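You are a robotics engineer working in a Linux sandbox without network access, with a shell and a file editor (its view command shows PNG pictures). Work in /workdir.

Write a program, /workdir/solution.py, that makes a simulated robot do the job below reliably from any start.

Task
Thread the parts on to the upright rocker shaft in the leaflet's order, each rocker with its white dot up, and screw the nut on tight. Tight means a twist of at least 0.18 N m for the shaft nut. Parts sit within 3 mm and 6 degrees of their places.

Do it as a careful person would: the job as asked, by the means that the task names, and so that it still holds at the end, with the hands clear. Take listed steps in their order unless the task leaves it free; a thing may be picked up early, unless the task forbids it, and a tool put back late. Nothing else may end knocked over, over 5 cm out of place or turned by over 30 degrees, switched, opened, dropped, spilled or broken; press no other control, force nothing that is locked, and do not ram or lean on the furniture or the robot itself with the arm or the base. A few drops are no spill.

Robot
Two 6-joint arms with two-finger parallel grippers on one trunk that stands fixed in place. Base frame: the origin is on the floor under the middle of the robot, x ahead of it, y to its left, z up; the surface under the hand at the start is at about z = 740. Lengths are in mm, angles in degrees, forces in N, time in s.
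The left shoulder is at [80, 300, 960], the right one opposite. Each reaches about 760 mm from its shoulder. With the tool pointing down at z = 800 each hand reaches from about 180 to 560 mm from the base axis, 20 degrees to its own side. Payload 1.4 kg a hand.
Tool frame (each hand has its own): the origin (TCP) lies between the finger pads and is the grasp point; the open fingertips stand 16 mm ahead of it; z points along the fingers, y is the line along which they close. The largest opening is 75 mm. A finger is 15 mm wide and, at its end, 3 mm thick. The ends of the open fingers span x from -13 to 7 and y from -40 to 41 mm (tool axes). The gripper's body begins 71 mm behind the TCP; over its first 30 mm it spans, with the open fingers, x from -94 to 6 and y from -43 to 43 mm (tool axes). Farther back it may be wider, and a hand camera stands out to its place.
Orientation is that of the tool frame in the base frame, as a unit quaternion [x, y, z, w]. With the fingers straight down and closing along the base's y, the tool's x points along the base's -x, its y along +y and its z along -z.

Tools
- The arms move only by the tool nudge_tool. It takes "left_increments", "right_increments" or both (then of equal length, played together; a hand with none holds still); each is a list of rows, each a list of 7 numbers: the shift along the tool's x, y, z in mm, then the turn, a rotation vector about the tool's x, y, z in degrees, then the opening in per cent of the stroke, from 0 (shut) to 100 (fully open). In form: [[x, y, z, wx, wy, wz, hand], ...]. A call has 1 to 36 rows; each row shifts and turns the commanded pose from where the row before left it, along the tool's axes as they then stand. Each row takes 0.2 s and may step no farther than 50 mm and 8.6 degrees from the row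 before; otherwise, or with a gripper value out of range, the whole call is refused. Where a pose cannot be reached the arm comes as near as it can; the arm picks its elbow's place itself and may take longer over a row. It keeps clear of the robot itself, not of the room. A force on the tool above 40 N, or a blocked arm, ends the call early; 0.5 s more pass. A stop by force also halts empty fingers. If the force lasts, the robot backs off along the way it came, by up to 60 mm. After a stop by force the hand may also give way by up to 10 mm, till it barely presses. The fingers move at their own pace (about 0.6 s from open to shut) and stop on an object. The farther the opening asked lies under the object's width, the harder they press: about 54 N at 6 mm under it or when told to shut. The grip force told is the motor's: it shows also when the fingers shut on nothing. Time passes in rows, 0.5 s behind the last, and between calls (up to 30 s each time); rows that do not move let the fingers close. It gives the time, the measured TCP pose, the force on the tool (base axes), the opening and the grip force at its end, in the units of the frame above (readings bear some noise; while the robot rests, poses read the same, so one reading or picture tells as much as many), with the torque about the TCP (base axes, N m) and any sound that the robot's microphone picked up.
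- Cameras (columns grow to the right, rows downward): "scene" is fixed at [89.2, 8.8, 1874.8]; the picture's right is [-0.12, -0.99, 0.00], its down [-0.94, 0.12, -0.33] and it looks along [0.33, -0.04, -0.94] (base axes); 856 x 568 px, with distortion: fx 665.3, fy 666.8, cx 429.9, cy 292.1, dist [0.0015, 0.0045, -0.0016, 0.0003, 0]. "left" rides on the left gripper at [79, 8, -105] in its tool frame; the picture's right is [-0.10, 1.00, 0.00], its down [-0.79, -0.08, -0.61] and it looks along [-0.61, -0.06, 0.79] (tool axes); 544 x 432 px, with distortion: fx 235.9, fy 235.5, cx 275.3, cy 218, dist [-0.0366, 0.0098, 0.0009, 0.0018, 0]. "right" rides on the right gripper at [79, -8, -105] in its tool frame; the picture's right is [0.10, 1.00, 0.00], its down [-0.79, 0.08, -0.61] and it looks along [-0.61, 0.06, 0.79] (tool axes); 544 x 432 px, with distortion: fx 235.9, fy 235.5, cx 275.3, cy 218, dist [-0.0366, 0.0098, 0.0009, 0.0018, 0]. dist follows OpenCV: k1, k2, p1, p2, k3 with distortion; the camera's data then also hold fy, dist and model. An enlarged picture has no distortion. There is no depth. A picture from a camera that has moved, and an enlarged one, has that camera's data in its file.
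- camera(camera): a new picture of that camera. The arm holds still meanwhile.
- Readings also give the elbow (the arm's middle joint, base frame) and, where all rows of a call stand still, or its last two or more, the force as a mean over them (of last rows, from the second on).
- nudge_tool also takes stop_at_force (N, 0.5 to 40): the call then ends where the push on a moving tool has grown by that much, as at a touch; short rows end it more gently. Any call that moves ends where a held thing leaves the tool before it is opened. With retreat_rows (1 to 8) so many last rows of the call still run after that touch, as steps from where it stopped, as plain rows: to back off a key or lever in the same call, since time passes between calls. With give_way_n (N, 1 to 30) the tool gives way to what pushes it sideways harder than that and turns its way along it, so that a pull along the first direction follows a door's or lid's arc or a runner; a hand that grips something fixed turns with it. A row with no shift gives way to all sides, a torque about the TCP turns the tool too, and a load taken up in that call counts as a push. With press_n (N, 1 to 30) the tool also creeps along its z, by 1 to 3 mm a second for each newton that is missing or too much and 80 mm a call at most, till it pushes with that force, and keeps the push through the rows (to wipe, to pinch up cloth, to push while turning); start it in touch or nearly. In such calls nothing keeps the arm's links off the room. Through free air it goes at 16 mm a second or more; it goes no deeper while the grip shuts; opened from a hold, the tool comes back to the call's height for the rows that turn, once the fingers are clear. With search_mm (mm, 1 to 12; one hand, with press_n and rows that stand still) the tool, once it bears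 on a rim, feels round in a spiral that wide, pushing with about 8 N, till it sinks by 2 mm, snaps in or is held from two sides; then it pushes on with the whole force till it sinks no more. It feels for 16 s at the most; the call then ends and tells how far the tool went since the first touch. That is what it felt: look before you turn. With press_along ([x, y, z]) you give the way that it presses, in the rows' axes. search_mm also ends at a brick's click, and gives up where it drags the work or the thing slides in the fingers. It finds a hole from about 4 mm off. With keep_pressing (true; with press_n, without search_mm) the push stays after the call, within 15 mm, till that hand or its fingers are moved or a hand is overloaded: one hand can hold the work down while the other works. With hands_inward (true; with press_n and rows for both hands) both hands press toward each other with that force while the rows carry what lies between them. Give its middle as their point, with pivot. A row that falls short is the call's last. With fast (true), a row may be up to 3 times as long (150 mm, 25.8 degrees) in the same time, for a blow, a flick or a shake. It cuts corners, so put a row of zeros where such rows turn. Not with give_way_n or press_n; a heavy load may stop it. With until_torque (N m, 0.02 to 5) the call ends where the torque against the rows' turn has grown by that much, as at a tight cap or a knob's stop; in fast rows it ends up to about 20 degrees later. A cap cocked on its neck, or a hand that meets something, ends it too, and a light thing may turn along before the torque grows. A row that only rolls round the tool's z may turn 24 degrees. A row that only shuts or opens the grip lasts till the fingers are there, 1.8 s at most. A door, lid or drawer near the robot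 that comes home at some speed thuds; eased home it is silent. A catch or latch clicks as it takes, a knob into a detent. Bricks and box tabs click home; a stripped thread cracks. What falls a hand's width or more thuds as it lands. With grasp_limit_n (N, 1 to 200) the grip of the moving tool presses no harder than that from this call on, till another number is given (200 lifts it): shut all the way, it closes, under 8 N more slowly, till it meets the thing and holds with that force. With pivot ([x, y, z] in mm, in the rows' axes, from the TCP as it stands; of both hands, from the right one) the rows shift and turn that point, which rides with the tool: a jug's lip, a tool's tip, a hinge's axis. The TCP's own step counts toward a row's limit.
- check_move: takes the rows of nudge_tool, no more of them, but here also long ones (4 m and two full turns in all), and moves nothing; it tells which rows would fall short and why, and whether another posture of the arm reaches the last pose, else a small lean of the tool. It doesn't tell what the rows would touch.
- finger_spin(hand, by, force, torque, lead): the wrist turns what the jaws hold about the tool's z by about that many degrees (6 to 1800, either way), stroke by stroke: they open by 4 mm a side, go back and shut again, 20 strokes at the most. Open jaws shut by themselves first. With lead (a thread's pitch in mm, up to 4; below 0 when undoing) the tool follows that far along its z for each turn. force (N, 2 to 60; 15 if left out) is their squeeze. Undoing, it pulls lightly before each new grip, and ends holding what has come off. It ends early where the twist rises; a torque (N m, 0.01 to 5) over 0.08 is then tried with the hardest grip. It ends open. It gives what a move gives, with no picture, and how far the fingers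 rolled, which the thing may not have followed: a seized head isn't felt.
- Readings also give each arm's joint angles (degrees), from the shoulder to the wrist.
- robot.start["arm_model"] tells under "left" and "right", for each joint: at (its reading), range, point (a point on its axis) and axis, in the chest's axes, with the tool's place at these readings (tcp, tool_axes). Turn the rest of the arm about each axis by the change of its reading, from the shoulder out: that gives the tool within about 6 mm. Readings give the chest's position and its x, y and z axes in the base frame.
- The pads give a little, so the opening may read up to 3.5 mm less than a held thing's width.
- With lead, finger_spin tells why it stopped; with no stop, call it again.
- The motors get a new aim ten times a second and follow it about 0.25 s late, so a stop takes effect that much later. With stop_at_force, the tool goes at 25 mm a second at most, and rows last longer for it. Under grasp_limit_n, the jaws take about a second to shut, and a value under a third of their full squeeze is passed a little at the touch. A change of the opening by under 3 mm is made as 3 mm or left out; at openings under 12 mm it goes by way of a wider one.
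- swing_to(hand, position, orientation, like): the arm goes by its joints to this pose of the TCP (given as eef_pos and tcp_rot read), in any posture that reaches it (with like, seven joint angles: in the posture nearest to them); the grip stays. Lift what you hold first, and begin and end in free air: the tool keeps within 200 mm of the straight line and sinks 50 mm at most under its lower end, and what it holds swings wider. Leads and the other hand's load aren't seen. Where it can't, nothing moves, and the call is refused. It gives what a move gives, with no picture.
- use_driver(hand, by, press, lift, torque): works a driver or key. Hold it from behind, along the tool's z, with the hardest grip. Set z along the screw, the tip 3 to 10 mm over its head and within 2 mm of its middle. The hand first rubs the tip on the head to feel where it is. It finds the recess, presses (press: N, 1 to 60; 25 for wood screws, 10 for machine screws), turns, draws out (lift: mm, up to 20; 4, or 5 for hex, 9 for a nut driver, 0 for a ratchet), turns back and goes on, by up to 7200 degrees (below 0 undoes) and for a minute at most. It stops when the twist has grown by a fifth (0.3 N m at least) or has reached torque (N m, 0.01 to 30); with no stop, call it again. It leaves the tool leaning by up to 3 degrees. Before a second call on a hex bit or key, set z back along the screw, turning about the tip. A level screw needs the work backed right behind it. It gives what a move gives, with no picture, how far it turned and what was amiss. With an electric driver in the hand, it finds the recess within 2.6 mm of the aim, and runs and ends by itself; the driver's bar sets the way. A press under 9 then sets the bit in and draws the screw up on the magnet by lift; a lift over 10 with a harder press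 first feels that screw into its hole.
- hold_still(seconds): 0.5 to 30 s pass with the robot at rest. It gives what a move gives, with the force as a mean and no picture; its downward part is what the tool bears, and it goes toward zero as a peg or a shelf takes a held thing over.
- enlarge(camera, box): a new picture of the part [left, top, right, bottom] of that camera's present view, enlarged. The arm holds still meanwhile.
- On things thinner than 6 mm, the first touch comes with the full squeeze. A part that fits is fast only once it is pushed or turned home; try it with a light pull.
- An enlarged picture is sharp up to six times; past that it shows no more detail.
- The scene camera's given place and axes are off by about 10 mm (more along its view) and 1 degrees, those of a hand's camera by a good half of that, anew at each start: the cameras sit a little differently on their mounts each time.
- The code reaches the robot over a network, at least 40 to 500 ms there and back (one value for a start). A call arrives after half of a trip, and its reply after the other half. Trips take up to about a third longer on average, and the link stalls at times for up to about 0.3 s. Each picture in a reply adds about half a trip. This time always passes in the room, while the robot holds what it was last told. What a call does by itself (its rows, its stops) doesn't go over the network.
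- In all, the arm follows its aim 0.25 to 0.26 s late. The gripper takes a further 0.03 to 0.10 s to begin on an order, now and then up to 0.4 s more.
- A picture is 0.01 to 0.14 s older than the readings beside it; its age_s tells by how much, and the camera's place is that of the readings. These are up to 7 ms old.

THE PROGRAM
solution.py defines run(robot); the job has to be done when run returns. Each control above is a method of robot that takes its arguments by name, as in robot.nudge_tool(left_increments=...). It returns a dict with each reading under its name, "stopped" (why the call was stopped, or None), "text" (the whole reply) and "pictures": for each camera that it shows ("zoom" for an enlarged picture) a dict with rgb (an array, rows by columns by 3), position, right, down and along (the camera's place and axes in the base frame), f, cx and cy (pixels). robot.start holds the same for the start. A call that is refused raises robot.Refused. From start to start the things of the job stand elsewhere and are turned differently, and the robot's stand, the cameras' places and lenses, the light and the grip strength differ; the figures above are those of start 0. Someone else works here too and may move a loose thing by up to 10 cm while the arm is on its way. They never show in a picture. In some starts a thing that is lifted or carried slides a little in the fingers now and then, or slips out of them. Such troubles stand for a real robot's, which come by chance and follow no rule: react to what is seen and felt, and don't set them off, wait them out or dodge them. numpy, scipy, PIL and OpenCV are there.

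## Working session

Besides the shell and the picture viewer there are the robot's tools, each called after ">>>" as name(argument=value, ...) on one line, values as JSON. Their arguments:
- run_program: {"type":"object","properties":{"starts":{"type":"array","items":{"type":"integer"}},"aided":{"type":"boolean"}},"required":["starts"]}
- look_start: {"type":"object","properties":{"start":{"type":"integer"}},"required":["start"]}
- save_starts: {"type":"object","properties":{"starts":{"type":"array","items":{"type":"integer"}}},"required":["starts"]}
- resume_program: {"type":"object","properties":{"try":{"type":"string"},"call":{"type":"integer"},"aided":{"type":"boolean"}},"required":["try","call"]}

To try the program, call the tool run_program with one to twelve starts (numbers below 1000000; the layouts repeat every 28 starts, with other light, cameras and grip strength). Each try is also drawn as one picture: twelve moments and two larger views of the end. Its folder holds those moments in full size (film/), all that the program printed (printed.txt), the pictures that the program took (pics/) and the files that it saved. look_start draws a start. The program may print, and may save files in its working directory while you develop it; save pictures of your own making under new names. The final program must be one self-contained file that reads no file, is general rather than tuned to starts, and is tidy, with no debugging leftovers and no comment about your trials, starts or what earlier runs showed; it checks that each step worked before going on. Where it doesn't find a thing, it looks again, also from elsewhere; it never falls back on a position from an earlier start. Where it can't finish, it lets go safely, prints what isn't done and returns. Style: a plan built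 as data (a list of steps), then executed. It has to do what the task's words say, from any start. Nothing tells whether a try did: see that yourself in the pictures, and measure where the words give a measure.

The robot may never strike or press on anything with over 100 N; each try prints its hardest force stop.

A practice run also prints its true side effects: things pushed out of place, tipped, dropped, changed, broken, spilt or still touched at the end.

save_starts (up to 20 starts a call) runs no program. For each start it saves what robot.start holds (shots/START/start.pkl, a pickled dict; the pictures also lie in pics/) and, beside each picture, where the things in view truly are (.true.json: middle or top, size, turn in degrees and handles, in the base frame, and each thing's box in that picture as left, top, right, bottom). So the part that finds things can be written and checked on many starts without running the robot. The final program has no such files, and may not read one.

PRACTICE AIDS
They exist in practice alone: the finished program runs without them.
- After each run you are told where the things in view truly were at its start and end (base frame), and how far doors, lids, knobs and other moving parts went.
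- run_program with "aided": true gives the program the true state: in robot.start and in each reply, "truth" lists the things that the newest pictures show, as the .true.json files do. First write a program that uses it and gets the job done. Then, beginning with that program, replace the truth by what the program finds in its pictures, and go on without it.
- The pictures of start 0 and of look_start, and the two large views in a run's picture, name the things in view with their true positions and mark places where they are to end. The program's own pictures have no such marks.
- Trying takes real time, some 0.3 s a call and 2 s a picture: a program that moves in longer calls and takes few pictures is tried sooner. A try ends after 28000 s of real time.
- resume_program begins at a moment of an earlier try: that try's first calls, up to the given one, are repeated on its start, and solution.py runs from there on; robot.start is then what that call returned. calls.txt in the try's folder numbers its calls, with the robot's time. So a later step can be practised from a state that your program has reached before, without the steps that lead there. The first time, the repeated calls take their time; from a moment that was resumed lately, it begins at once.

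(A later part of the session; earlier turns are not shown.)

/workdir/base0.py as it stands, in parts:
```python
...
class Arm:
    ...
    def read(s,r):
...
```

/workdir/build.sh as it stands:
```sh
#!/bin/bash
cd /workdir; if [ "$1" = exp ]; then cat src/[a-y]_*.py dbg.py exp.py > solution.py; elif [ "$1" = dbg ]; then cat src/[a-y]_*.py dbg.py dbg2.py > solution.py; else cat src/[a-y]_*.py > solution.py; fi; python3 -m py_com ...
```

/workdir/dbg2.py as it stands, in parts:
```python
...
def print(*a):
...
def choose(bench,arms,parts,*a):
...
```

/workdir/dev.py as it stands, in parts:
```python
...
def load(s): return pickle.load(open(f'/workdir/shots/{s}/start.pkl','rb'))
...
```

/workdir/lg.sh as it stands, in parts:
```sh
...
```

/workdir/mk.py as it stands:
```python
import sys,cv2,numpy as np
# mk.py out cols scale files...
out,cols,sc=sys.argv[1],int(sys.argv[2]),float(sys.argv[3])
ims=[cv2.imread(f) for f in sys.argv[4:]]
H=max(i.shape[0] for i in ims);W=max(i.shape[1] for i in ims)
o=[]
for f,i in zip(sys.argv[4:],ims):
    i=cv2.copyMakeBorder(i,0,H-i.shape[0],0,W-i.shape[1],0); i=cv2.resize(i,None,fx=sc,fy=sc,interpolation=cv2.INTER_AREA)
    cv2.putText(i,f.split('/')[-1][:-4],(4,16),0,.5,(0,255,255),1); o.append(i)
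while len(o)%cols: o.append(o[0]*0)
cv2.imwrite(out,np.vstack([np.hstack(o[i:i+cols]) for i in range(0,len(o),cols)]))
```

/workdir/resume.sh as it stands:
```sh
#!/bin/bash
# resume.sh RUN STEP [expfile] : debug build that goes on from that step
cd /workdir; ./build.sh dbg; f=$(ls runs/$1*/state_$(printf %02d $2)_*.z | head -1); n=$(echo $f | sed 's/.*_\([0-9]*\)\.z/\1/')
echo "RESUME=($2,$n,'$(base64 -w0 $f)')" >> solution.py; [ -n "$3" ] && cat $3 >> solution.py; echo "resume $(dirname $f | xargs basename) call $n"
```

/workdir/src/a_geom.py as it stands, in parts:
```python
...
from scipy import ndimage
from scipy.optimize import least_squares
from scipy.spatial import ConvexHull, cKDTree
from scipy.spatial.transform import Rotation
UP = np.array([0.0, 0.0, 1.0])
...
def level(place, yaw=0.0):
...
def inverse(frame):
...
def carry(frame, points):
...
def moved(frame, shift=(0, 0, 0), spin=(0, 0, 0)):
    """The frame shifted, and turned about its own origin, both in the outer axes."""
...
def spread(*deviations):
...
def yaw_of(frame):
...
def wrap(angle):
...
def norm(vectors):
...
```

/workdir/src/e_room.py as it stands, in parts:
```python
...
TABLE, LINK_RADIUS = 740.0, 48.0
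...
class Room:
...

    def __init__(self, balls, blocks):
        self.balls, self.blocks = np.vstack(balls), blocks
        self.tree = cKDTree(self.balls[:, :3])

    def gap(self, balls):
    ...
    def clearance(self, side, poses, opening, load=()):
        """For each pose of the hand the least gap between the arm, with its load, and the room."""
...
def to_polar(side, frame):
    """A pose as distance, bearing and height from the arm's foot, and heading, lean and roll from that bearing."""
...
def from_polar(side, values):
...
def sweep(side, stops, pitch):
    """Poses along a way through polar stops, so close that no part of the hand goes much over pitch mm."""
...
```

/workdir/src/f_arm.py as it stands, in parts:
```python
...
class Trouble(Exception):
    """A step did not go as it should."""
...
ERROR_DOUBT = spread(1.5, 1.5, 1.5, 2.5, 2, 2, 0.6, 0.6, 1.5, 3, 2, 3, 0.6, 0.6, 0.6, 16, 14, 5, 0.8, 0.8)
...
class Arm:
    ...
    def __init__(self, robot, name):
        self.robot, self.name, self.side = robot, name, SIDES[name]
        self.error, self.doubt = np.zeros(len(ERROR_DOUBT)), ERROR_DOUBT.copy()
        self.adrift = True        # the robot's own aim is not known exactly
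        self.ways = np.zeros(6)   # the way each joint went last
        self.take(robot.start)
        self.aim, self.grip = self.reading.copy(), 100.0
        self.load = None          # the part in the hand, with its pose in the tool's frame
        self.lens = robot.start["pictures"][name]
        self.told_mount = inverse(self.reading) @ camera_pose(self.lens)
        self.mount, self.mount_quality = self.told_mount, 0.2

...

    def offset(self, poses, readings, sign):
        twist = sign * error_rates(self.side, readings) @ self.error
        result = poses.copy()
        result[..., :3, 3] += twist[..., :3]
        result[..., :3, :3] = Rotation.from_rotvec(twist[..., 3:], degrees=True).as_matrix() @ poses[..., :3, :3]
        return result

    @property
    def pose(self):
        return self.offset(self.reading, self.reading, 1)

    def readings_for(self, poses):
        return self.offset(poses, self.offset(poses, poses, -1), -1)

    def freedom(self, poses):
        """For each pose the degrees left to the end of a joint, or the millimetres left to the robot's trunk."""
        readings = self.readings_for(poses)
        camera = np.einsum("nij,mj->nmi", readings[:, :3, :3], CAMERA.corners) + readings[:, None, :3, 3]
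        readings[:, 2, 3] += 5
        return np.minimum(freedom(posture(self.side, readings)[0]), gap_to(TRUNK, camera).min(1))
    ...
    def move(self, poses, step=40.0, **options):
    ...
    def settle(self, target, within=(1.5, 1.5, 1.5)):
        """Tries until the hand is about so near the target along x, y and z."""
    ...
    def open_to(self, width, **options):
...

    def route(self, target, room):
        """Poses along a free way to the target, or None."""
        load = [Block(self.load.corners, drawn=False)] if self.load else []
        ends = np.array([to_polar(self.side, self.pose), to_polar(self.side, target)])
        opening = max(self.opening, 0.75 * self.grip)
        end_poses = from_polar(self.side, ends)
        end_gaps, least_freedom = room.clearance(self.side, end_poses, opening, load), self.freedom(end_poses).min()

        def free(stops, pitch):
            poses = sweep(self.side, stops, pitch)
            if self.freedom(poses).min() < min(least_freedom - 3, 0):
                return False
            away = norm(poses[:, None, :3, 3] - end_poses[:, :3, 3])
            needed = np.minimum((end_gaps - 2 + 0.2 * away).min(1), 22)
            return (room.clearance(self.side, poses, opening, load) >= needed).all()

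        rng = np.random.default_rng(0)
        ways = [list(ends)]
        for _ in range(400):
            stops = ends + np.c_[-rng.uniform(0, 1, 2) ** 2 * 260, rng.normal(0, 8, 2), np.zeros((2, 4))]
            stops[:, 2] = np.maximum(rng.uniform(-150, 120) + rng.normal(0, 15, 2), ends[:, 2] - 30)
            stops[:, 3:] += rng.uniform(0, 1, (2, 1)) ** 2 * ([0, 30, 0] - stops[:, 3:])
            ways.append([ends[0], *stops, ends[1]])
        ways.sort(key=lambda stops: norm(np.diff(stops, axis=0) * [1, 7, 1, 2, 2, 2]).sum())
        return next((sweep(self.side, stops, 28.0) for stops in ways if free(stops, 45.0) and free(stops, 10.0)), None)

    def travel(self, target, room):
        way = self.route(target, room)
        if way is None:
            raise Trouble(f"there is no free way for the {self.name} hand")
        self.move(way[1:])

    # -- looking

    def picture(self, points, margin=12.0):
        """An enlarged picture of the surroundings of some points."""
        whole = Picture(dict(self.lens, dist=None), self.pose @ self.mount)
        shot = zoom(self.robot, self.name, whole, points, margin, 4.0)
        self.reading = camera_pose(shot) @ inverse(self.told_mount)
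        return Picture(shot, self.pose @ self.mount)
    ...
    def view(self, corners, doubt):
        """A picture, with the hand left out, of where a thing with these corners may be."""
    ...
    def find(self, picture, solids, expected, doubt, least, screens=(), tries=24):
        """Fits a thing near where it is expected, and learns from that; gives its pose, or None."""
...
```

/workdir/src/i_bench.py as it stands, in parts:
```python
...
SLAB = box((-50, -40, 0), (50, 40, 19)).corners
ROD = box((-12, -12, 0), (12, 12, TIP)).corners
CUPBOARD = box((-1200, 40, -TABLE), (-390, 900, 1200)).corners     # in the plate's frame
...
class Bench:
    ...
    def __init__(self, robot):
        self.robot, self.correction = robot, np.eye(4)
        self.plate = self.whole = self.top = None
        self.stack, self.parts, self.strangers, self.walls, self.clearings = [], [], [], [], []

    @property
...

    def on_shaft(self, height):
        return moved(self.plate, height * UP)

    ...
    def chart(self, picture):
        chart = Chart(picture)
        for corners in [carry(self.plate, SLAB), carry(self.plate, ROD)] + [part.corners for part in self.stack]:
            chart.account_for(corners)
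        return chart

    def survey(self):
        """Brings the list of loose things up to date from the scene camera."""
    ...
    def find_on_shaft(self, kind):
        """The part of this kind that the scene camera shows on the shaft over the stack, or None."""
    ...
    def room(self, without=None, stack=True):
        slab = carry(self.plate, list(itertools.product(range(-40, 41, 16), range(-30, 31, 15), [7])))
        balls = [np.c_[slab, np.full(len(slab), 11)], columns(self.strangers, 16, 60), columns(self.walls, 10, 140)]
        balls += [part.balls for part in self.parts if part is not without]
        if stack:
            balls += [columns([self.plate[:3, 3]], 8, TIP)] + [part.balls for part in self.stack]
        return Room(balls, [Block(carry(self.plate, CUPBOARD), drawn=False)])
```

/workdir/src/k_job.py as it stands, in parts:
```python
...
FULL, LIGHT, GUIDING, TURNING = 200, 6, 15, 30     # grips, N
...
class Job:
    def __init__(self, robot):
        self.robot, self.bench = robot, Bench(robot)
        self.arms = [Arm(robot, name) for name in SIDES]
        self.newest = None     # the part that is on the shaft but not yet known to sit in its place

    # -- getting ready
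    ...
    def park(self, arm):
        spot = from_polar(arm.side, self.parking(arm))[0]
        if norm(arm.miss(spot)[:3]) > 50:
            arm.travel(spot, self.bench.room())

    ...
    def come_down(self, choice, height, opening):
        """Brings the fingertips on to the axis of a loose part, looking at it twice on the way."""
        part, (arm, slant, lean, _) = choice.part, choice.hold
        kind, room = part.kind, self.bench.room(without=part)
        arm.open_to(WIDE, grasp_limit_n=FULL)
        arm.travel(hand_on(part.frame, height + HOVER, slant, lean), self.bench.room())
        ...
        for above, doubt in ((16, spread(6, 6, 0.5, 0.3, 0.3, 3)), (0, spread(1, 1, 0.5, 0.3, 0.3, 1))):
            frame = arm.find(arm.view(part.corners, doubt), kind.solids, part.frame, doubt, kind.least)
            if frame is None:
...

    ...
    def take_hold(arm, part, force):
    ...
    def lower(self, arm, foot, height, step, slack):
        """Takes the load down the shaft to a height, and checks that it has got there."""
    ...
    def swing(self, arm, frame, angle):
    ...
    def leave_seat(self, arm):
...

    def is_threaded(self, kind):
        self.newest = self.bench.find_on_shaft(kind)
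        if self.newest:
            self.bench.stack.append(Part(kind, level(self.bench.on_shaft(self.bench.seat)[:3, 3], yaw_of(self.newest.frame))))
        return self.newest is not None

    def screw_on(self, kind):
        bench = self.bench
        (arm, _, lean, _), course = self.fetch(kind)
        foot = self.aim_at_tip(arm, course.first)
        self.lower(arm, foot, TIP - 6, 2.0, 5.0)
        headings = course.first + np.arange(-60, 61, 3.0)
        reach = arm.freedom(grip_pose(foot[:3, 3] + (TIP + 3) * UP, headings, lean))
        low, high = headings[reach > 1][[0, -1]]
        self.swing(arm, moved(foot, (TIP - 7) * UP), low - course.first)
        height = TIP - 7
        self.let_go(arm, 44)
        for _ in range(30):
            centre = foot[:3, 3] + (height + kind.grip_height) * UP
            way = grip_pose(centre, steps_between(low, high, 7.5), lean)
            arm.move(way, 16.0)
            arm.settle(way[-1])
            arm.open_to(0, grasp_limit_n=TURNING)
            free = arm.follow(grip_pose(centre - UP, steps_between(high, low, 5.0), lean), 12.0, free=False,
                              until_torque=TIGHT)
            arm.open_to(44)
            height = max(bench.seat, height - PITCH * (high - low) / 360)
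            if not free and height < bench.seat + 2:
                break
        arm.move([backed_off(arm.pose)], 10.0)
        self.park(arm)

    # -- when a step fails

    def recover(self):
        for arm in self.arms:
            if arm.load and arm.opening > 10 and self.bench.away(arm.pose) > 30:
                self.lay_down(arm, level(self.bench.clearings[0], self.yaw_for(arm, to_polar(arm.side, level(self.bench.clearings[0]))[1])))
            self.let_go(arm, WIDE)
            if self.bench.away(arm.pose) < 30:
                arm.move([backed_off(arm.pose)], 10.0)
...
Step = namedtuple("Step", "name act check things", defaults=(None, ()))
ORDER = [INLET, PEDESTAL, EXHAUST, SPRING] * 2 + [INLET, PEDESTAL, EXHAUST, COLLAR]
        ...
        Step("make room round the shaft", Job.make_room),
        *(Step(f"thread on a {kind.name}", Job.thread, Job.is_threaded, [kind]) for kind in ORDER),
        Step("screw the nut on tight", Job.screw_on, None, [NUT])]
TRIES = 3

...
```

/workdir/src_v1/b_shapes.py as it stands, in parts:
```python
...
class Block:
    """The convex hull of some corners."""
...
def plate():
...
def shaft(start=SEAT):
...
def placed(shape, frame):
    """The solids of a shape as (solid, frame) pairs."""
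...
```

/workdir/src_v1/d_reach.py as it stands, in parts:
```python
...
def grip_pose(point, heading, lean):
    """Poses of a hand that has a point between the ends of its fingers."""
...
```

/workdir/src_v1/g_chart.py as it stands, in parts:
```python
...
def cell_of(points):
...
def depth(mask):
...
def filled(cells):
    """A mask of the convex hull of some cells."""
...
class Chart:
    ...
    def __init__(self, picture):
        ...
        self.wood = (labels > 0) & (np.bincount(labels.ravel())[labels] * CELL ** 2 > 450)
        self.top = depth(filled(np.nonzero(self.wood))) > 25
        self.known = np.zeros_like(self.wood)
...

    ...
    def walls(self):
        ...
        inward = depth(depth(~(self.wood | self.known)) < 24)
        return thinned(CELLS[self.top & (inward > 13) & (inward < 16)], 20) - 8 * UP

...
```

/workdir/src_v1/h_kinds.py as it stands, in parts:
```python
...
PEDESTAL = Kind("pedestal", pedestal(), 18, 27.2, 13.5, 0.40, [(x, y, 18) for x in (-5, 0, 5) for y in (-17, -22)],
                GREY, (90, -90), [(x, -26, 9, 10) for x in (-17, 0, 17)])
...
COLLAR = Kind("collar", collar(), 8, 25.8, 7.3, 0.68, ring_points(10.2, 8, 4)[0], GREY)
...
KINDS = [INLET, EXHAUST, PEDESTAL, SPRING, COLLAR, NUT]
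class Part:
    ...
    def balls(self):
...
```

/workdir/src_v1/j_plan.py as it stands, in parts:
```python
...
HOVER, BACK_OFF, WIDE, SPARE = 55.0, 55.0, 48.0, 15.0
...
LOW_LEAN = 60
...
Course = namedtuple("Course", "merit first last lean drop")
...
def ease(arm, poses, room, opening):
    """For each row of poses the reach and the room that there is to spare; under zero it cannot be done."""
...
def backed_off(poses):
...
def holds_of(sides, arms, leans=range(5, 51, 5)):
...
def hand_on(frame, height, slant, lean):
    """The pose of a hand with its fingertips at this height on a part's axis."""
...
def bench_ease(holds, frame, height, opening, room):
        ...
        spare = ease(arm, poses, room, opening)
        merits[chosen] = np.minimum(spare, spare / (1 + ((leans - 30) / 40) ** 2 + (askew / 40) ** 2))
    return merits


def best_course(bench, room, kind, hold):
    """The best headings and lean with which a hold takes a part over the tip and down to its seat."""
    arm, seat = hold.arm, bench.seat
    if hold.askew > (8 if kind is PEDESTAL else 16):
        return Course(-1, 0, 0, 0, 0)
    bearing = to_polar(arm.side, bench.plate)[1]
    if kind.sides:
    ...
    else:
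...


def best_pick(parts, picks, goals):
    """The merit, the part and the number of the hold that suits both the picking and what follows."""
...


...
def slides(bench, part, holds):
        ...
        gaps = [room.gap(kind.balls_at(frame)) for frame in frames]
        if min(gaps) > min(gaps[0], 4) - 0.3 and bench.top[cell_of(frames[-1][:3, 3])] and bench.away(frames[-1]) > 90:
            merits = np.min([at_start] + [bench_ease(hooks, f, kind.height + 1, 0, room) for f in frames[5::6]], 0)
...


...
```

```bash
cd /workdir && ./lg.sh 022_start2 410 437 o | cut -c1-200; echo; ./lg.sh 022_start14 0 600 o | grep -E "stack|PRINT" | sed 's/truth.*(\(.*\)) (\(.*\))]/... \1 | \2/' | cut -c1-160; ./lg.sh 022_start14 370 392 | cut -c1-220;  ./lg.sh 022_start14 462 474 o | cut -c1-200
```

```text
411 # fit d127 see_load q0.78 d [-0 -0 -0 -0 0 -0] yaw -89.9 z 937.0 tilt 0.2 true [(943.0 -90.0 0)]
411 # fit d128 see_shaft q0.63 d [0.3 0.2 0.2 -0 0 -0.1]
413 # fit d129 see_load q0.80 d [-0 -0 0 0.1 0 -0 ] yaw -89.9 z 936.9 tilt 0.1 true [(943.0 -90.0 0)]
413 # fit d130 see_shaft q0.63 d [0.4 0.2 0.1 -0 0 -0.1]
419 # best d131 find_on_shaft q0.81 [401.9 51.8 933.7] yaw -90.8 tilt 0.0
419 ## stack red exhaust rocker [-0.3 -1 ] truth [('inl' 777.0 -89.0 0) ('sha' 793.0 -91.0 0) ('exh' 809.0 -90.0 0) ('spa' 826.0 -141.0 0) ('inl' 843.0 -90.0 0) ('sha' 859.0 
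419 ## STEP 15 thread on a collar at call 419
420 ## choice take collar [497 -2] -2 left (270 30 0) m19.5 (15.0 -66.0 -66.0 30.0 0.0) cpu0.1
421 ## PRINT thread on a collar: there is no free way for the left hand
425 # best d132 find_on_shaft q0.44 [399.3 50.6 946.6] yaw -89.4 tilt 0.4
425 ## stack collar None truth [('inl' 777.0 -89.0 0) ('sha' 793.0 -91.0 0) ('exh' 809.0 -90.0 0) ('spa' 826.0 -141.0 0) ('inl' 843.0 -90.0 0) ('sha' 859.0 -90.0 0) ('exh' 87
426 ## choice take collar [497 -2] -2 left (270 30 0) m19.5 (15.0 -66.0 -66.0 30.0 0.0) cpu0.1
427 ## PRINT thread on a collar: there is no free way for the left hand
431 # best d133 find_on_shaft q0.42 [399.3 50.6 946.7] yaw -82.7 tilt 0.3
431 ## stack collar None truth [('inl' 777.0 -89.0 0) ('sha' 793.0 -91.0 0) ('exh' 809.0 -90.0 0) ('spa' 826.0 -141.0 0) ('inl' 843.0 -90.0 0) ('sha' 859.0 -90.0 0) ('exh' 87
432 ## choice take collar [497 -2] -2 left (270 30 0) m19.5 (15.0 -66.0 -66.0 30.0 0.0) cpu0.1
433 ## PRINT thread on a collar: there is no free way for the left hand
437 # best d134 find_on_shaft q0.45 [399.2 50.5 946.8] yaw -84.3 tilt 0.4
437 ## stack collar None truth [('inl' 777.0 -89.0 0) ('sha' 793.0 -91.0 0) ('exh' 809.0 -90.0 0) ('spa' 826.0 -141.0 0) ('inl' 843.0 -90.0 0) ('sha' 859.0 -90.0 0) ('exh' 87
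437 ## PRINT Not done: thread on a collar screw the nut on tight
437 ## PRINT cpu 82

79 ## stack blue inlet rocker [0 1.2] truth [('inl' 777.0 -89.0 0)]
111 ## stack pedestal [1.9 -5.7] ... 'inl' 777.0 -89.0 0 | 'sha' 793.0 -96.0 4
142 ## stack red exhaust rocker [0.2 1.4] ... 'sha' 793.0 -95.0 0 | 'exh' 809.0 -89.0 0
172 ## stack spring [0.6 2.6] ... 'exh' 809.0 -89.0 0 | 'spa' 826.0 22.0 0
204 ## stack blue inlet rocker [0.1 0.2] ... 'spa' 826.0 22.0 0 | 'inl' 843.0 -90.0 0
236 ## stack pedestal [0.1 -0.1] ... 'inl' 843.0 -90.0 0 | 'sha' 859.0 -90.0 2
269 ## stack red exhaust rocker [-0.2 -5.4] truth [('inl' 777.0 -89.0 0) ('sha' 793.0 -95.0 0) ('exh' 809.0 -89.0 0) ('spa' 826.0 22.0 0) ('inl' 843.0 -90.0 0) 
295 ## stack spring [0.5 -3.3] truth [('inl' 777.0 -89.0 0) ('sha' 793.0 -95.0 0) ('exh' 809.0 -89.0 0) ('spa' 826.0 22.0 0) ('inl' 843.0 -90.0 0) ('sha' 859.0 
354 ## stack blue inlet rocker [-0.3 0 ] truth [('inl' 777.0 -89.0 0) ('sha' 793.0 -95.0 0) ('exh' 809.0 -89.0 0) ('spa' 826.0 22.0 0) ('inl' 843.0 -90.0 0) ('s
383 ## PRINT thread on a pedestal: the left hand was stopped: stopped in row 6 (left hand): the held thing left the tool; the commanded pose is now the measured
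389 ## stack pedestal None truth [('inl' 777.0 -89.0 0) ('sha' 793.0 -95.0 0) ('exh' 809.0 -89.0 0) ('spa' 826.0 22.0 0) ('inl' 843.0 -90.0 0) ('sha' 859.0 -90.
419 ## stack pedestal [0.2 -0.6] truth [('inl' 777.0 -89.0 0) ('sha' 793.0 -95.0 0) ('exh' 809.0 -89.0 0) ('spa' 826.0 22.0 0) ('inl' 843.0 -90.0 0) ('sha' 859.
466 ## stack red exhaust rocker [-0 -0.5] truth [('inl' 777.0 -89.0 0) ('sha' 793.0 -95.0 0) ('exh' 809.0 -89.0 0) ('spa' 826.0 22.0 0) ('inl' 843.0 -90.0 0) ('
473 ## PRINT thread on a collar: the collar is not where it lay
479 ## stack collar None truth [('inl' 777.0 -89.0 0) ('sha' 793.0 -95.0 0) ('exh' 809.0 -89.0 0) ('spa' 826.0 22.0 0) ('inl' 843.0 -90.0 0) ('sha' 859.0 -90.0 
486 ## PRINT thread on a collar: the collar is not where it lay
492 ## stack collar None truth [('inl' 777.0 -89.0 0) ('sha' 793.0 -95.0 0) ('exh' 809.0 -89.0 0) ('spa' 826.0 22.0 0) ('inl' 843.0 -90.0 0) ('sha' 859.0 -90.0 
499 ## PRINT thread on a collar: the collar is not where it lay
505 ## stack collar None truth [('inl' 777.0 -89.0 0) ('sha' 793.0 -95.0 0) ('exh' 809.0 -89.0 0) ('spa' 826.0 22.0 0) ('inl' 843.0 -90.0 0) ('sha' 859.0 -90.0 
505 ## PRINT Not done: thread on a collar screw the nut on tight
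505 ## PRINT cpu 123
370 t706.2 right rows8 g64 o48.0 gf0.1 F[0.0 -0.7 -1.5] T[0.05 0.01 -0.03] > lay_down miss [-1.5 -0.8 -2.5 -0.4 0.5 0.3] free 12
371 t714.1 right rows36 g64 o48.0 gf0.1 F[1.0 0.8 -1.8] T[-0.07 -0.03 -0.06]
372 t716.4 right rows8 g64 o48.0 gf0.0 F[0.1 2.0 -1.7] T[-0.05 0.04 0.01] > park miss [-1.7 -1 1.2 -0.3 0.6 -0.4] free 15
## lump [356 158] ('pedestal' ([371 148]) -120 0)
## lump [422 -310] ('collar' ([423 -340]) -1 0)
## choice take pedestal [371 148] -120 left (90 35 0) m19.2 (15.0 -0.1 -0.1 35.0 0.0) cpu0.2
376 t720.8 left rows1 g64 {N200} o48.6 gf0.0 F[1.1 -1.2 -2.0] T[0.02 0.0 -0.01]
377 t726.5 left rows25 g64 o48.6 gf0.0 F[0.7 -0.2 1.6] T[0.03 0.03 0.0] > come_down miss [-0.5 3.8 -1.7 0 -0.1 0.4] free 21
# fit d108 come_down q0.83 d [-0.7 -0.3 0.2 -0 0.1 0.1]
379 t728.5 left rows5 g64 o48.6 gf0.0 F[1.4 -0.5 3.0] T[0.04 0.07 -0.05] > come_down miss [-0.9 -0.5 -1 -0.3 0 -0.3] free 21
# fit d109 come_down q0.87 d [0.5 1 0 -0 0 0.2]
381 t730.1 left rows3 g64 o48.6 gf0.1 F[-0.4 0.5 3.1] T[0.03 0.01 0.02] > come_down miss [-0.8 0.2 -1 0.1 0 -0 ] free 20
382 t731.7 left rows1 g0 {N200} o25.8 gf57.4 F[0.3 -0.5 4.5] T[0.15 0.12 0.03]
383 t733.8 left rows7 g0 o0.0 gf44.1 F[0.7 -1.0 0.7] T[0.04 0.0 0.0] stop=stopped in row 6 (left hand): the held thing left the tool; the commanded pose is now the measured one
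# extra {'stopped in row 6 (left hand)': 'the held thing left the tool; the commanded pose is now the measured one'} > pick miss [0 1.2 9.4 0.2 0.1 0.3] free 24
## PRINT thread on a pedestal: the left hand was stopped: stopped in row 6 (left hand): the held thing left the tool; the commanded pose is now the measured one
384 t735.0 left rows1 g64 o48.0 gf0.0 F[-0.7 -0.9 0.3] T[0.0 0.01 0.01]
385 t740.8 left rows26 g64 o48.0 gf0.1 F[0.0 -0.1 -1.5] T[0.07 -0.02 -0.03] > park miss [0.9 1.4 -0.6 -0.1 -0.2 -0 ] free 18
386 t741.7 right rows1 g64 o48.0 gf0.0 F[0.6 -0.3 -0.1] T[0.01 0.01 0.02]
# best d110 find_on_shaft q0.18 [447.8 -21.7 918.9] yaw -104.6 tilt 0.1
# best d111 find_on_shaft q0.18 [448.7 -20.8 929.1] yaw -107.2 tilt 0.4
## stack pedestal None truth [('inl' 777.0 -89.0 0) ('sha' 793.0 -95.0 0) ('exh' 809.0 -89.0 0) ('spa' 826.0 22.0 0) ('inl' 843.0 -90.0 0) ('sha' 859.0 -90.0 0) ('exh' 875.0 -95.0 0) ('spa' 892.0 -9.0
## lump [356 158] ('pedestal' ([371 148]) -118 0)
## lump [422 -310] ('collar' ([423 -340]) -2 0)
## choice take pedestal [371 148] -118 left (90 35 0) m19.2 (15.0 -0.1 -0.1 35.0 0.0) cpu0.2
466 # best d136 find_on_shaft q0.81 [452.5 -15 934 ] yaw -90.6 tilt 0.3
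466 ## stack red exhaust rocker [-0 -0.5] truth [('inl' 777.0 -89.0 0) ('sha' 793.0 -95.0 0) ('exh' 809.0 -89.0 0) ('spa' 826.0 22.0 0) ('inl' 843.0 -90.0 0) ('sha' 859.0 -90
466 ## STEP 15 thread on a collar at call 466
468 ## lump [422 -310] ('collar' ([423 -340]) -1 0)
468 ## choice take collar [423 -340] 0 right (45 30 0) m19.5 (15.0 21.0 21.0 30.0 0.0) cpu0.1
471 # fit d137 come_down q0.77 d [0.4 2.1 -0.5 0.2 -0.1 -0 ]
473 # fit d138 come_down q0.61 d [0.2 0.1 0 0.2 -0.1 -0 ]
473 ## PRINT thread on a collar: the collar is not where it lay
```

```bash
cd /workdir && cat >> dev.py <<'EOF'
def _rich(x):
    if isinstance(x,tuple) and x and isinstance(x[0],str) and x[0]=='Part': return Part([k for k in KINDS if k.name==x[1]][0],x[2])
    if isinstance(x,list): return [_rich(y) for y in x]
    return x
def state(run,step):
    import zlib,types
    S=pickle.loads(zlib.decompress(open(glob.glob(f'/workdir/runs/{run}*/state_{step:02d}_*.z')[0],'rb').read()))
    d=load(0); d.setdefault('stopped',None); job=Job(types.SimpleNamespace(start=d))
    for o,s in zip([job,job.bench,*job.arms],S): vars(o).update({k:_rich(v) for k,v in s.items()})
    return job
EOF
cat > t31.py <<'EOF'
from dev import *
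job=state('022_start2',15); b=job.bench; arm=job.arms[0]
part=[p for p in b.parts if p.kind is COLLAR][0]
c=choose(b,job.arms,[part]); print(c.hold[1:],c.merit)
T=hand_on(part.frame,COLLAR.grip_height+HOVER,c.hold.slant,c.hold.lean); room=b.room()
print(to_polar(1,T),to_polar(1,arm.pose), b.plate[:3,3])
P=np.array([moved(T,UP*z) for z in range(0,260,20)])
print(room.clearance(1,P,48)); print(arm.freedom(P))
print(np.array(b.strangers), len(b.walls))
arm.grip=64;arm.opening=48
print(arm.route(T,room) is None)
EOF
python3 t31.py;  ./lg.sh 022_start14 94 111 | cut -c1-200; ./lg.sh 022_start14 255 269 | cut -c1-200
```

```text
(270, 30, 0) 19.5
[ 528.42  -34.25 -146.71  -57.77   30.      0.  ] [228.36  79.64  45.07   0.46  19.71  -0.61] [401.95  51.97 740.  ]
[ 21.52  18.97  19.13  21.49  24.85  32.35  38.65  40.01  45.51  52.36  61.45 167.93 176.74]
[ 18.54  15.39  11.27   5.72  -2.67 -18.25 -18.25 -18.25 -18.25 -18.25 -18.25 -18.25 -18.25]
[[ 548. -396.  740.]
 [ 346. -318.  740.]
 [ 534. -316.  740.]
 [ 438. -318.  740.]
 [ 492. -246.  740.]] 61
True
94 t178.0 left rows2 g0 o25.5 gf56.6 F[3.8 -2.9 0.4] T[0.05 -0.01 0.03] > aim_at_tip miss [1.1 -0.8 0.4 -0.1 -0.2 0.1] free 27
95 t179.9 left rows6 g0 o25.5 gf56.6 F[3.4 -3.8 1.5] T[0.02 0.04 0.02] > lower miss [-0.4 -0 0.1 0.2 0.1 0 ] free 28
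96 t183.5 left rows15 g0 o25.5 gf57.1 F[2.7 -2.9 1.2] T[0.03 0.06 0.0] > lower miss [0.6 0.3 0.1 -0.1 0 -0 ] free 31
97 t184.8 left rows1 g0 {N6} o26.1 gf9.0 F[0.0 0.2 -0.3] T[-0.04 0.07 0.0]
98 t187.7 left rows11 g0 o26.1 gf8.3 F[2.7 -3.5 -0.6] T[0.02 0.09 -0.05] > lean_back miss [1.1 1.2 1.9 -0.3 -0.5 0.6] free 45
99 t188.5 left rows1 g0 {N15} o25.8 gf16.2 F[1.8 -1.8 -0.1] T[-0.05 0.0 0.0]
100 t189.5 left rows2 g0 o25.8 gf16.0 F[2.8 -4.9 0.0] T[0.07 0.11 0.08] > swing miss [-0.4 -0.6 2.2 -0.2 -0.2 0.1] free 46
101 t193.0 left rows14 g0 o25.8 gf15.7 F[-0.1 -1.2 2.1] T[0.05 0.04 -0.04] > lower miss [0.3 0.5 -0 -0.1 0 0 ] free 45
# fit d027 see_load q0.78 d [0.4 -0.1 -0.4 -1.2 -3.6 4.3] yaw -85.8 z 800.6 tilt 3.8 true [(808.0 -86.0 4)]
# fit d028 see_shaft q0.71 d [0.5 -0.7 0.7 -0.2 -0.1 0 ]
103 t195.0 left rows3 g0 o25.8 gf15.8 F[-0.7 0.1 1.4] T[0.06 0.06 0.06] > lower miss [1 -0.6 0.3 0 0 0.3] free 46
# fit d029 see_load q0.87 d [-0.1 0.1 -0 0 0 0.2] yaw -90.3 z 789.0 tilt 0.0 true [(798.0 -91.0 0)]
# fit d030 see_shaft q0.67 d [0.4 0.2 0 -0.1 -0 -0.1]
105 t197.0 left rows3 g0 o25.8 gf16.2 F[-1.6 0.5 1.1] T[-0.01 0.02 0.02] > lower miss [0.1 -0 0.1 -0.1 -0.2 0.1] free 46
106 t198.1 left rows1 g55 o40.8 gf0.0 F[-1.0 -0.6 1.8] T[0.06 0.07 0.04]
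107 t200.3 left rows8 g55 o40.8 gf0.0 F[3.1 -1.4 -1.7] T[0.01 -0.01 -0.1] > leave_seat miss [-2.6 1.3 -1.2 0.1 0.3 0.2] free 38
108 t208.2 left rows36 g55 o40.8 gf0.1 F[0.8 -2.3 -3.1] T[0.06 -0.02 0.02]
109 t209.0 left rows1 g55 o40.8 gf0.0 F[-0.5 -2.4 -2.3] T[0.03 0.01 0.03] > park miss [0.2 -0.2 2.6 0.5 0.3 -0.4] free 18
# best d031 find_on_shaft q0.81 [452.1 -15 785.9] yaw -95.9 tilt 2.8
## stack pedestal [1.9 -5.7] truth [('inl' 777.0 -89.0 0) ('sha' 793.0 -96.0 4)]
## STEP 6 thread on a red exhaust rocker at call 111
255 t473.9 right rows13 g0 o23.7 gf57.0 F[-0.8 -1.9 -0.4] T[0.01 0.03 0.0] > lower miss [-0.1 -0.1 0.1 0.3 0.1 0.1] free 25
256 t474.8 right rows1 g0 {N6} o24.3 gf9.3 F[-1.8 -0.9 -1.3] T[0.02 0.01 -0.02]
257 t478.0 right rows13 g0 o24.0 gf7.3 F[2.3 0.6 -0.1] T[-0.04 -0.1 0.02] > lean_back miss [-0.5 1.8 1.8 0.9 -0.3 0.2] free 40
258 t479.4 right rows1 g0 {N15} o24.0 gf16.5 F[2.1 0.9 -1.5] T[-0.02 0.11 0.02]
259 t482.0 right rows10 g0 o24.0 gf17.0 F[-4.4 -0.9 -1.1] T[-0.04 -0.04 0.0] > swing miss [-0.9 2 3.8 1.3 -0.3 0.4] free 18
260 t483.6 right rows5 g0 o24.0 gf16.4 F[0.0 -0.7 1.8] T[-0.04 0.01 0.02] > lower miss [-1.2 1.9 2.7 1.1 -0.4 0.5] free 18
# fit d078 see_load q0.58 d [0.1 -1.3 -0.5 5 0.3 -1.1] yaw -91.7 z 881.2 tilt 3.9 true [(888.0 -97.0 4)]
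# fit d079 see_shaft q0.62 d [0.4 -0.1 0.1 0 -0 -0 ]
262 t485.3 right rows2 g0 o24.0 gf15.9 F[-5.6 -0.9 -1.5] T[0.04 -0.03 0.01] > lower miss [0.1 1 1.8 0.7 -0.5 -0 ] free 23
# fit d080 see_load q0.56 d [0.1 -2 0 -0.4 -0.3 -0.3] yaw -90.6 z 870.9 tilt 1.1 true [(878.0 -96.0 1)]
# fit d081 see_shaft q0.59 d [0.1 -0.1 -0 0.1 0 0 ]
264 t487.2 right rows3 g0 o23.7 gf15.9 F[-1.6 -3.0 2.2] T[0.02 -0.06 0.0] > lower miss [-0 2.5 -0.2 1.1 -0.2 0.3] free 22
265 t488.2 right rows1 g52 o38.7 gf0.0 F[0.4 -0.6 0.5] T[-0.09 0.0 0.0]
266 t490.5 right rows8 g52 o38.7 gf0.0 F[6.1 1.3 -0.2] T[-0.13 0.04 -0.02] > leave_seat miss [-2.4 -1.9 -4.5 -0.1 0.5 0 ] free 21
267 t498.3 right rows36 g52 o38.7 gf0.1 F[0.6 1.6 -2.7] T[-0.05 -0.01 0.03] > park miss [-0.9 -0.4 4.6 -0.4 0.5 0 ] free 15
# best d082 find_on_shaft q0.81 [452.1 -15.1 867.8] yaw -95.5 tilt 0.0
## stack red exhaust rocker [-0.2 -5.4] truth [('inl' 777.0 -89.0 0) ('sha' 793.0 -95.0 0) ('exh' 809.0 -89.0 0) ('spa' 826.0 22.0 0) ('inl' 843.0 -90.0 0) ('sha' 859.0 -90.0 0) ('exh' 875.0 -95.0 0)]
## STEP 11 thread on a spring at call 269
```

```bash
cd /workdir && r=runs/022_start14; python3 mk.py view/a.png 4 0.8 $r/d029_see_load.jpg $r/d031*.jpg $r/d078*.jpg $r/d080*.jpg $r/d081*.jpg $r/d137*.jpg $r/d138*.jpg $r/d126*.jpg; ./lg.sh 022_start14 467 469 o;  grep -n "^468 " $r/log.txt; ls $r/pics | grep -E "^46[78]"
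```

```text
468 ## lump [422 -310] ('collar' ([423 -340]) -1 0)
468 ## choice take collar [423 -340] 0 right (45 30 0) m19.5 (15.0 21.0 21.0 30.0 0.0) cpu0.1
918:468 enlarge {'camera': 'scene', 'box': [391, 143, 533, 237]}
468_zoom.json
468_zoom.png
```

View /workdir/view/a.png

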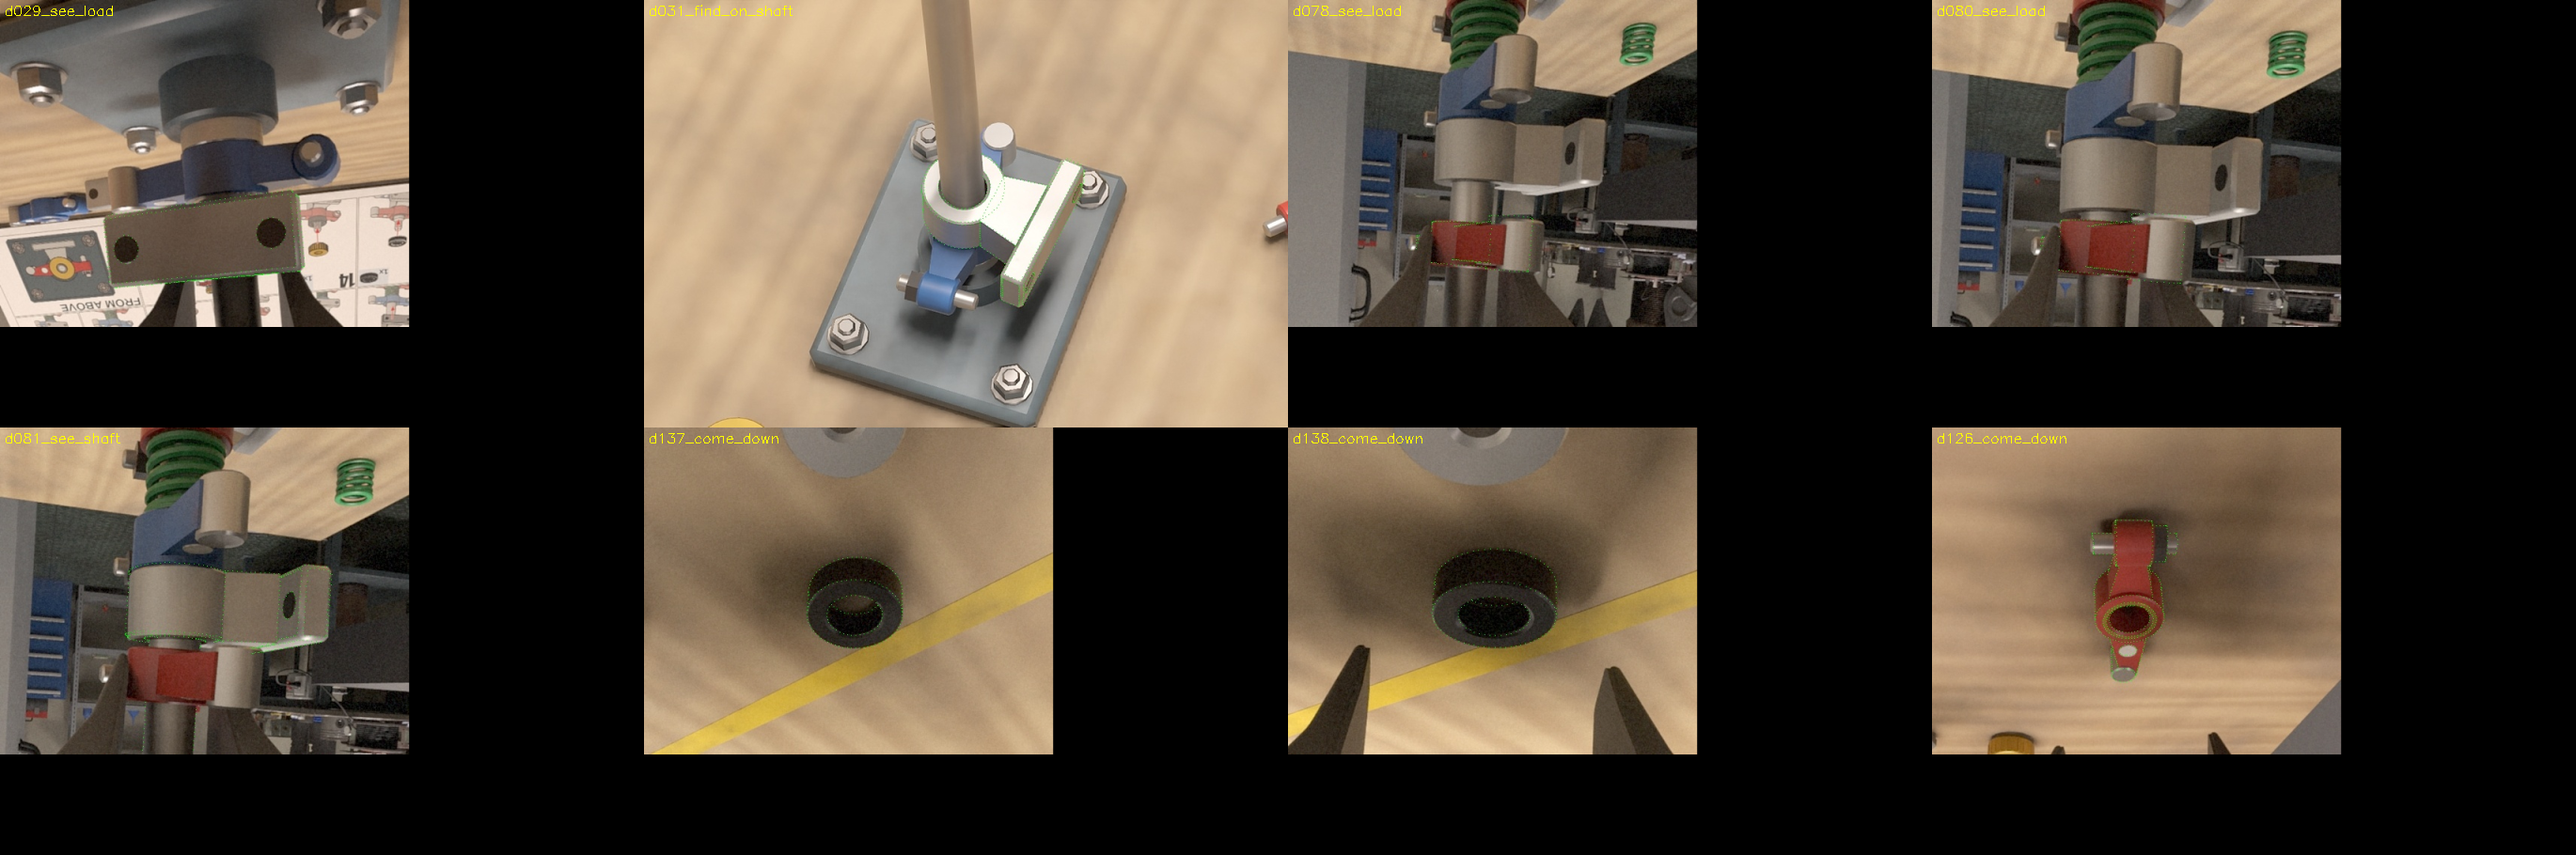

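```bash
cd /workdir && python3 - <<'EOF'
def sub(path,a,b):
    s=open(path).read(); assert s.count(a)==1,(path,a,s.count(a)); open(path,'w').write(s.replace(a,b))
def between(path,a,b,new):
    s=open(path).read(); i=s.index(a); j=s.index(b,i); open(path,'w').write(s[:i]+new+s[j:])
sub('src/a_geom.py','from scipy.optimize import least_squares\n','from scipy.sparse.csgraph import dijkstra\n')
between('src/f_arm.py','    def route(','    def travel(','''    def route(self, target, room):
        """Poses along a free way to the target, or None. A load stays over the bench."""
        load = [Block(self.load.corners, drawn=False)] if self.load else []
        ends = np.array([to_polar(self.side, self.pose), to_polar(self.side, target)])
        opening = max(self.opening, 0.75 * self.grip)
        end_poses = from_polar(self.side, ends)
        end_gaps = room.clearance(self.side, end_poses, opening, load)
        least_freedom = min(self.freedom(end_poses).min() - 3, 0)
        least_inland = min(room.inland(end_poses).min() - 15, 60) if load else 0

        def free(poses):
            able = (self.freedom(poses) >= least_freedom) & (room.inland(poses) >= least_inland)
            if able.any():
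                away = norm(poses[able][:, None, :3, 3] - end_poses[:, :3, 3])
                needed = np.minimum((end_gaps - 2 + 0.2 * away).min(1), 22)
                able[able] = room.clearance(self.side, poses[able], opening, load) >= needed
            return able

        @functools.lru_cache(None)
        def joined(a, b):
            return all(free(sweep(self.side, stops[[a, b]], pitch)).all() for pitch in (50.0, 10.0))

        scatter = self.rng.normal([-0.4, 0, 1, 0, 0, 0], 1, (400, 6)) * [90, 14, 80, 25, 12, 0]
        stops = ends[self.rng.integers(0, 2, 400)] + scatter * self.rng.uniform(0.3, 1.5, (400, 1))
        stops = np.vstack([ends, stops[free(from_polar(self.side, stops))][:70]])
        lengths = norm((stops[:, None] - stops) * [1, 7, 1, 2, 2, 2]) + 30
        for _ in range(900):
            before, way = dijkstra(lengths, indices=1, return_predecessors=True)[1], [0]
            while way[-1] not in (1, -9999):
                way.append(before[way[-1]])
            if way[-1] != 1:
                break
            blocked = next((leg for leg in zip(way, way[1:]) if not joined(*leg)), None)
            if blocked is None:
                return sweep(self.side, stops[way], 28.0)
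            lengths[blocked] = lengths[blocked[::-1]] = 0
        return None

''')
sub('src/f_arm.py','''        self.error, self.doubt = np.zeros(len(ERROR_DOUBT)), ERROR_DOUBT.copy()
''','''        self.error, self.doubt = np.zeros(len(ERROR_DOUBT)), ERROR_DOUBT.copy()
        self.rng = np.random.default_rng(0)
''')
sub('src/e_room.py','''    def __init__(self, balls, blocks):
        self.balls, self.blocks = np.vstack(balls), blocks
        self.tree = cKDTree(self.balls[:, :3])
''','''    def __init__(self, balls, blocks, top):
        self.balls, self.blocks, self.top = np.vstack(balls), blocks, top
        self.tree = cKDTree(self.balls[:, :3])

    def inland(self, poses):
        """How far from the edge of the bench these poses are."""
        return self.top[cell_of(poses[..., :3, 3])]
''')
sub('src/i_bench.py','[Block(carry(self.plate, CUPBOARD), drawn=False)])','[Block(carry(self.plate, CUPBOARD), drawn=False)], self.top)')
sub('src/g_chart.py','self.top = depth(filled(np.nonzero(self.wood))) > 25','self.top = depth(filled(np.nonzero(self.wood)))     # how far each cell is from the edge')
sub('src/g_chart.py','CELLS[self.top & (inward','CELLS[(self.top > 25) & (inward')
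sub('src/j_plan.py','''        if min(gaps) > min(gaps[0], 4) - 0.3 and bench.top[cell_of(frames[-1][:3, 3])] and bench.away(frames[-1]) > 90:''',
'''        if min(gaps) > min(gaps[0], 4) - 0.3 and room.inland(frames[-1]) > 40 and bench.away(frames[-1]) > 90:''')
sub('src/j_plan.py','''        merits[chosen] = np.minimum(spare, spare / (1 + ((leans - 30) / 40) ** 2 + (askew / 40) ** 2))
''','''        sideways = wrap(yaw_of(frame) + slants - to_polar(arm.side, frame)[1])
        awkward = ((leans - 30) / 40) ** 2 + (askew / 40) ** 2 + (sideways / 250) ** 2
        merits[chosen] = np.minimum(spare, spare / (1 + awkward))
''')
sub('src/j_plan.py','''    if hold.askew > (8 if kind is PEDESTAL else 16):
        return Course(-1, 0, 0, 0, 0)
''','''    if not suits_shaft(kind, hold):
        return Course(-1, 0, 0, 0, 0)
''')
sub('src/j_plan.py','''def best_course(''','''def suits_shaft(kind, hold):
    """Whether what juts out of the part stays clear of the fingers when they lean low."""
    return hold.askew <= (8 if kind is PEDESTAL else 16)


def best_course(''')
sub('src/j_plan.py','''def best_pick(''','''def best_regrip(bench, arms, part):
    """The hold on a part on the shaft, and the turn with it, that bring the part nearest to its place."""
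    kind, room = part.kind, bench.room(stack=False)
    wanted = wrap(yaw_of(bench.plate) - yaw_of(part.frame)) if kind.sides else 0
    turns = [wanted] + [share * way for share in (0.75, 0.5, 0.3) for way in (wanted, wanted - 360 * np.sign(wanted))
                        if abs(wanted) > 20]
    heights = np.array([part.frame[2, 3]] * 2 + [TABLE + bench.seat]) + kind.grip_height
    places = np.c_[np.tile(bench.plate[:2, 3], (3, 1)), heights]
    options = [(0.0, None, None)]
    for hold, angle in itertools.product(holds_of(kind.sides, arms, [LOW_LEAN]), turns):
        if suits_shaft(kind, hold):
            poses = grip_pose(places, yaw_of(part.frame) + hold.slant + angle * np.array([0, 0.5, 1]), hold.lean)
            spare = ease(hold.arm, np.vstack([poses, backed_off(poses[::2])])[None], room, kind.width + 18)[0]
            options.append((min(spare, 8) / (20 + abs(wrap(wanted - angle)) + hold.askew), hold, angle))
    _, hold, angle = max(options, key=lambda option: option[0])
    if hold is None:
        raise Trouble(f"no hand can take the {kind.name} where it sits on the shaft")
    return hold, angle


def best_pick(''')
f='src/k_job.py'
sub(f,'kind.solids, part.frame, doubt, kind.least)','kind.solids, part.frame, doubt, 0.42)')
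between(f,'    def is_threaded(','    def screw_on(','''    def is_threaded(self, kind):
        self.newest, self.regrips = self.bench.find_on_shaft(kind), 0
        return self.newest is not None

    def amiss(self):
        """Whether the newest part is too far from its place; a little more passes once it has been put right."""
        frame, slack = self.newest.frame, min(self.regrips, 3)
        askew = abs(wrap(yaw_of(frame) - yaw_of(self.bench.plate))) if self.newest.kind.sides else 0
        return askew > 2.2 + 0.7 * slack or frame[2, 3] - TABLE - self.bench.seat > 3.5

    def put_right(self, kind):
        """Takes the newest part by its hub once more, if need be, to turn it to its place and push it home."""
        if not self.amiss():
            return
        bench, part = self.bench, self.newest
        self.regrips += 1
        bench.survey()
        (arm, slant, lean, _), angle = best_regrip(bench, self.arms, part)
        arm.open_to(kind.width + 18, grasp_limit_n=FULL)
        arm.travel(backed_off(hand_on(part.frame, kind.grip_height, slant, lean)), bench.room(beside=part))
        solids = placed(kind_of.solids if False else [], np.eye(4))
        solids = kind.solids + placed(shaft(bench.seat), inverse(part.frame) @ bench.plate)
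        doubt = spread(0.3, 0.3, 0.7, 1, 1, 1)
        frame = arm.find(arm.view(part.corners, doubt), solids, part.frame, doubt, 0.35)
        if frame is None:
            raise Trouble(f"the {kind.name} is not to be made out on the shaft")
        frame = level(frame[:3, 3], yaw_of(part.frame))
        grip = hand_on(frame, kind.grip_height, slant, lean)
        arm.move([grip], 8.0)
        arm.settle(grip)
        self.take_hold(arm, Part(kind, frame), GUIDING)
        self.swing(arm, moved(frame, 2 * UP), angle)
        self.lower(arm, level(frame[:3, 3] - (part.frame[2, 3] - TABLE) * UP, yaw_of(frame) + angle), bench.seat, 4.0, 6.0)
        self.leave_seat(arm)

    def is_in_place(self, kind):
        if self.regrips:
            self.newest = self.bench.find_on_shaft(kind) or self.newest
        if self.amiss():
            return False
        self.bench.stack.append(Part(kind, level(self.bench.on_shaft(self.bench.seat)[:3, 3], yaw_of(self.newest.frame))))
        self.newest = None
        return True

''')
sub(f,'''        solids = placed(kind_of.solids if False else [], np.eye(4))
''','')
sub(f,'bench.room(beside=part)','bench.room()')
sub(f,'''        self.newest = None     # the part that is on the shaft but not yet known to sit in its place
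''','''        self.regrips = 0
''')
s=open(f).read().replace('self.newest','self.bench.newest'); open(f,'w').write(s)
sub(f,'''        *(Step(f"thread on a {kind.name}", Job.thread, Job.is_threaded, [kind]) for kind in ORDER),
''','''        *(step for kind in ORDER for step in (
            Step(f"thread on a {kind.name}", Job.thread, Job.is_threaded, [kind]),
            Step(f"set the {kind.name} in its place", Job.put_right, Job.is_in_place, [kind]))),
''')
sub(f,'TRIES = 3','TRIES = 5')
sub('src/i_bench.py','''        self.plate = self.whole = self.top = None
''','''        self.plate = self.whole = self.top = None
        self.newest = None     # a part that is on the shaft but not yet known to sit in its place
''')
sub('src/i_bench.py','''        for corners in [carry(self.plate, SLAB), carry(self.plate, ROD)] + [part.corners for part in self.stack]:''','''        for corners in [carry(self.plate, SLAB), carry(self.plate, ROD)] + [part.corners for part in self.threaded]:''')
sub('src/i_bench.py','''[part.balls for part in self.stack]
''','''[part.balls for part in self.threaded]
''')
sub('src/i_bench.py','''    def on_shaft(self''','''    @property
    def threaded(self):
        return self.stack + [self.newest] * (self.newest is not None)

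    def on_shaft(self''')
EOF
cat >> dev.py <<'EOF'
EOF
cat > t31.py <<'EOF'
from dev import *
job=state('022_start2',15); b=job.bench; arm=job.arms[0]; b.top=depth(b.top)+25*b.top
part=[p for p in b.parts if p.kind is COLLAR][0]
c=choose(b,job.arms,[part]); print(c.hold[1:],c.merit)
T=hand_on(part.frame,COLLAR.grip_height+HOVER,270,30); room=b.room()
arm.grip=64;arm.opening=48
for _ in range(6):
    t=time.time(); w=arm.route(T,room); print(w is None or len(w),time.time()-t)
p=b.stack.pop()
for yaw in (5,40,90,130,180,-130,-90,-40):
    t=time.time(); h,a=best_regrip(b,job.arms,Part(p.kind,moved(p.frame,spin=UP*yaw))); print(yaw,h.arm.name,h[1:],a,time.time()-t)
EOF
python3 t31.py
```

```text
(45, 30, 0) 19.47369890406104
39 1.3293325901031494
36 0.3222181797027588
37 0.9264130592346191
36 0.6385509967803955
38 0.8844847679138184
36 0.3234217166900635
5 left (0, 60, 0) -4.043124578915808 0.02269268035888672
40 left (0, 60, 0) -39.04312457891581 0.12232375144958496
90 left (0, 60, 0) -89.04312457891582 0.12707281112670898
130 left (-8, 60, 8) -129.04312457891584 0.12518978118896484
180 right (0, 60, 0) -89.5215622894579 0.12327694892883301
-130 left (180, 60, 0) 65.4784377105421 0.12104940414428711
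-90 right (180, 60, 0) 90.95687542108419 0.12656784057617188
-40 right (180, 60, 0) 40.95687542108419 0.11562156677246094
```

```bash
cd /workdir && ./resume.sh 022_start2 15 && sed -i 's/^RESUME=(15,/RESUME=(26,/' solution.py && sed -n 419p runs/022_start2/calls.txt
```

```text
resume 022_start2 call 419
419 833.5 s enlarge
```

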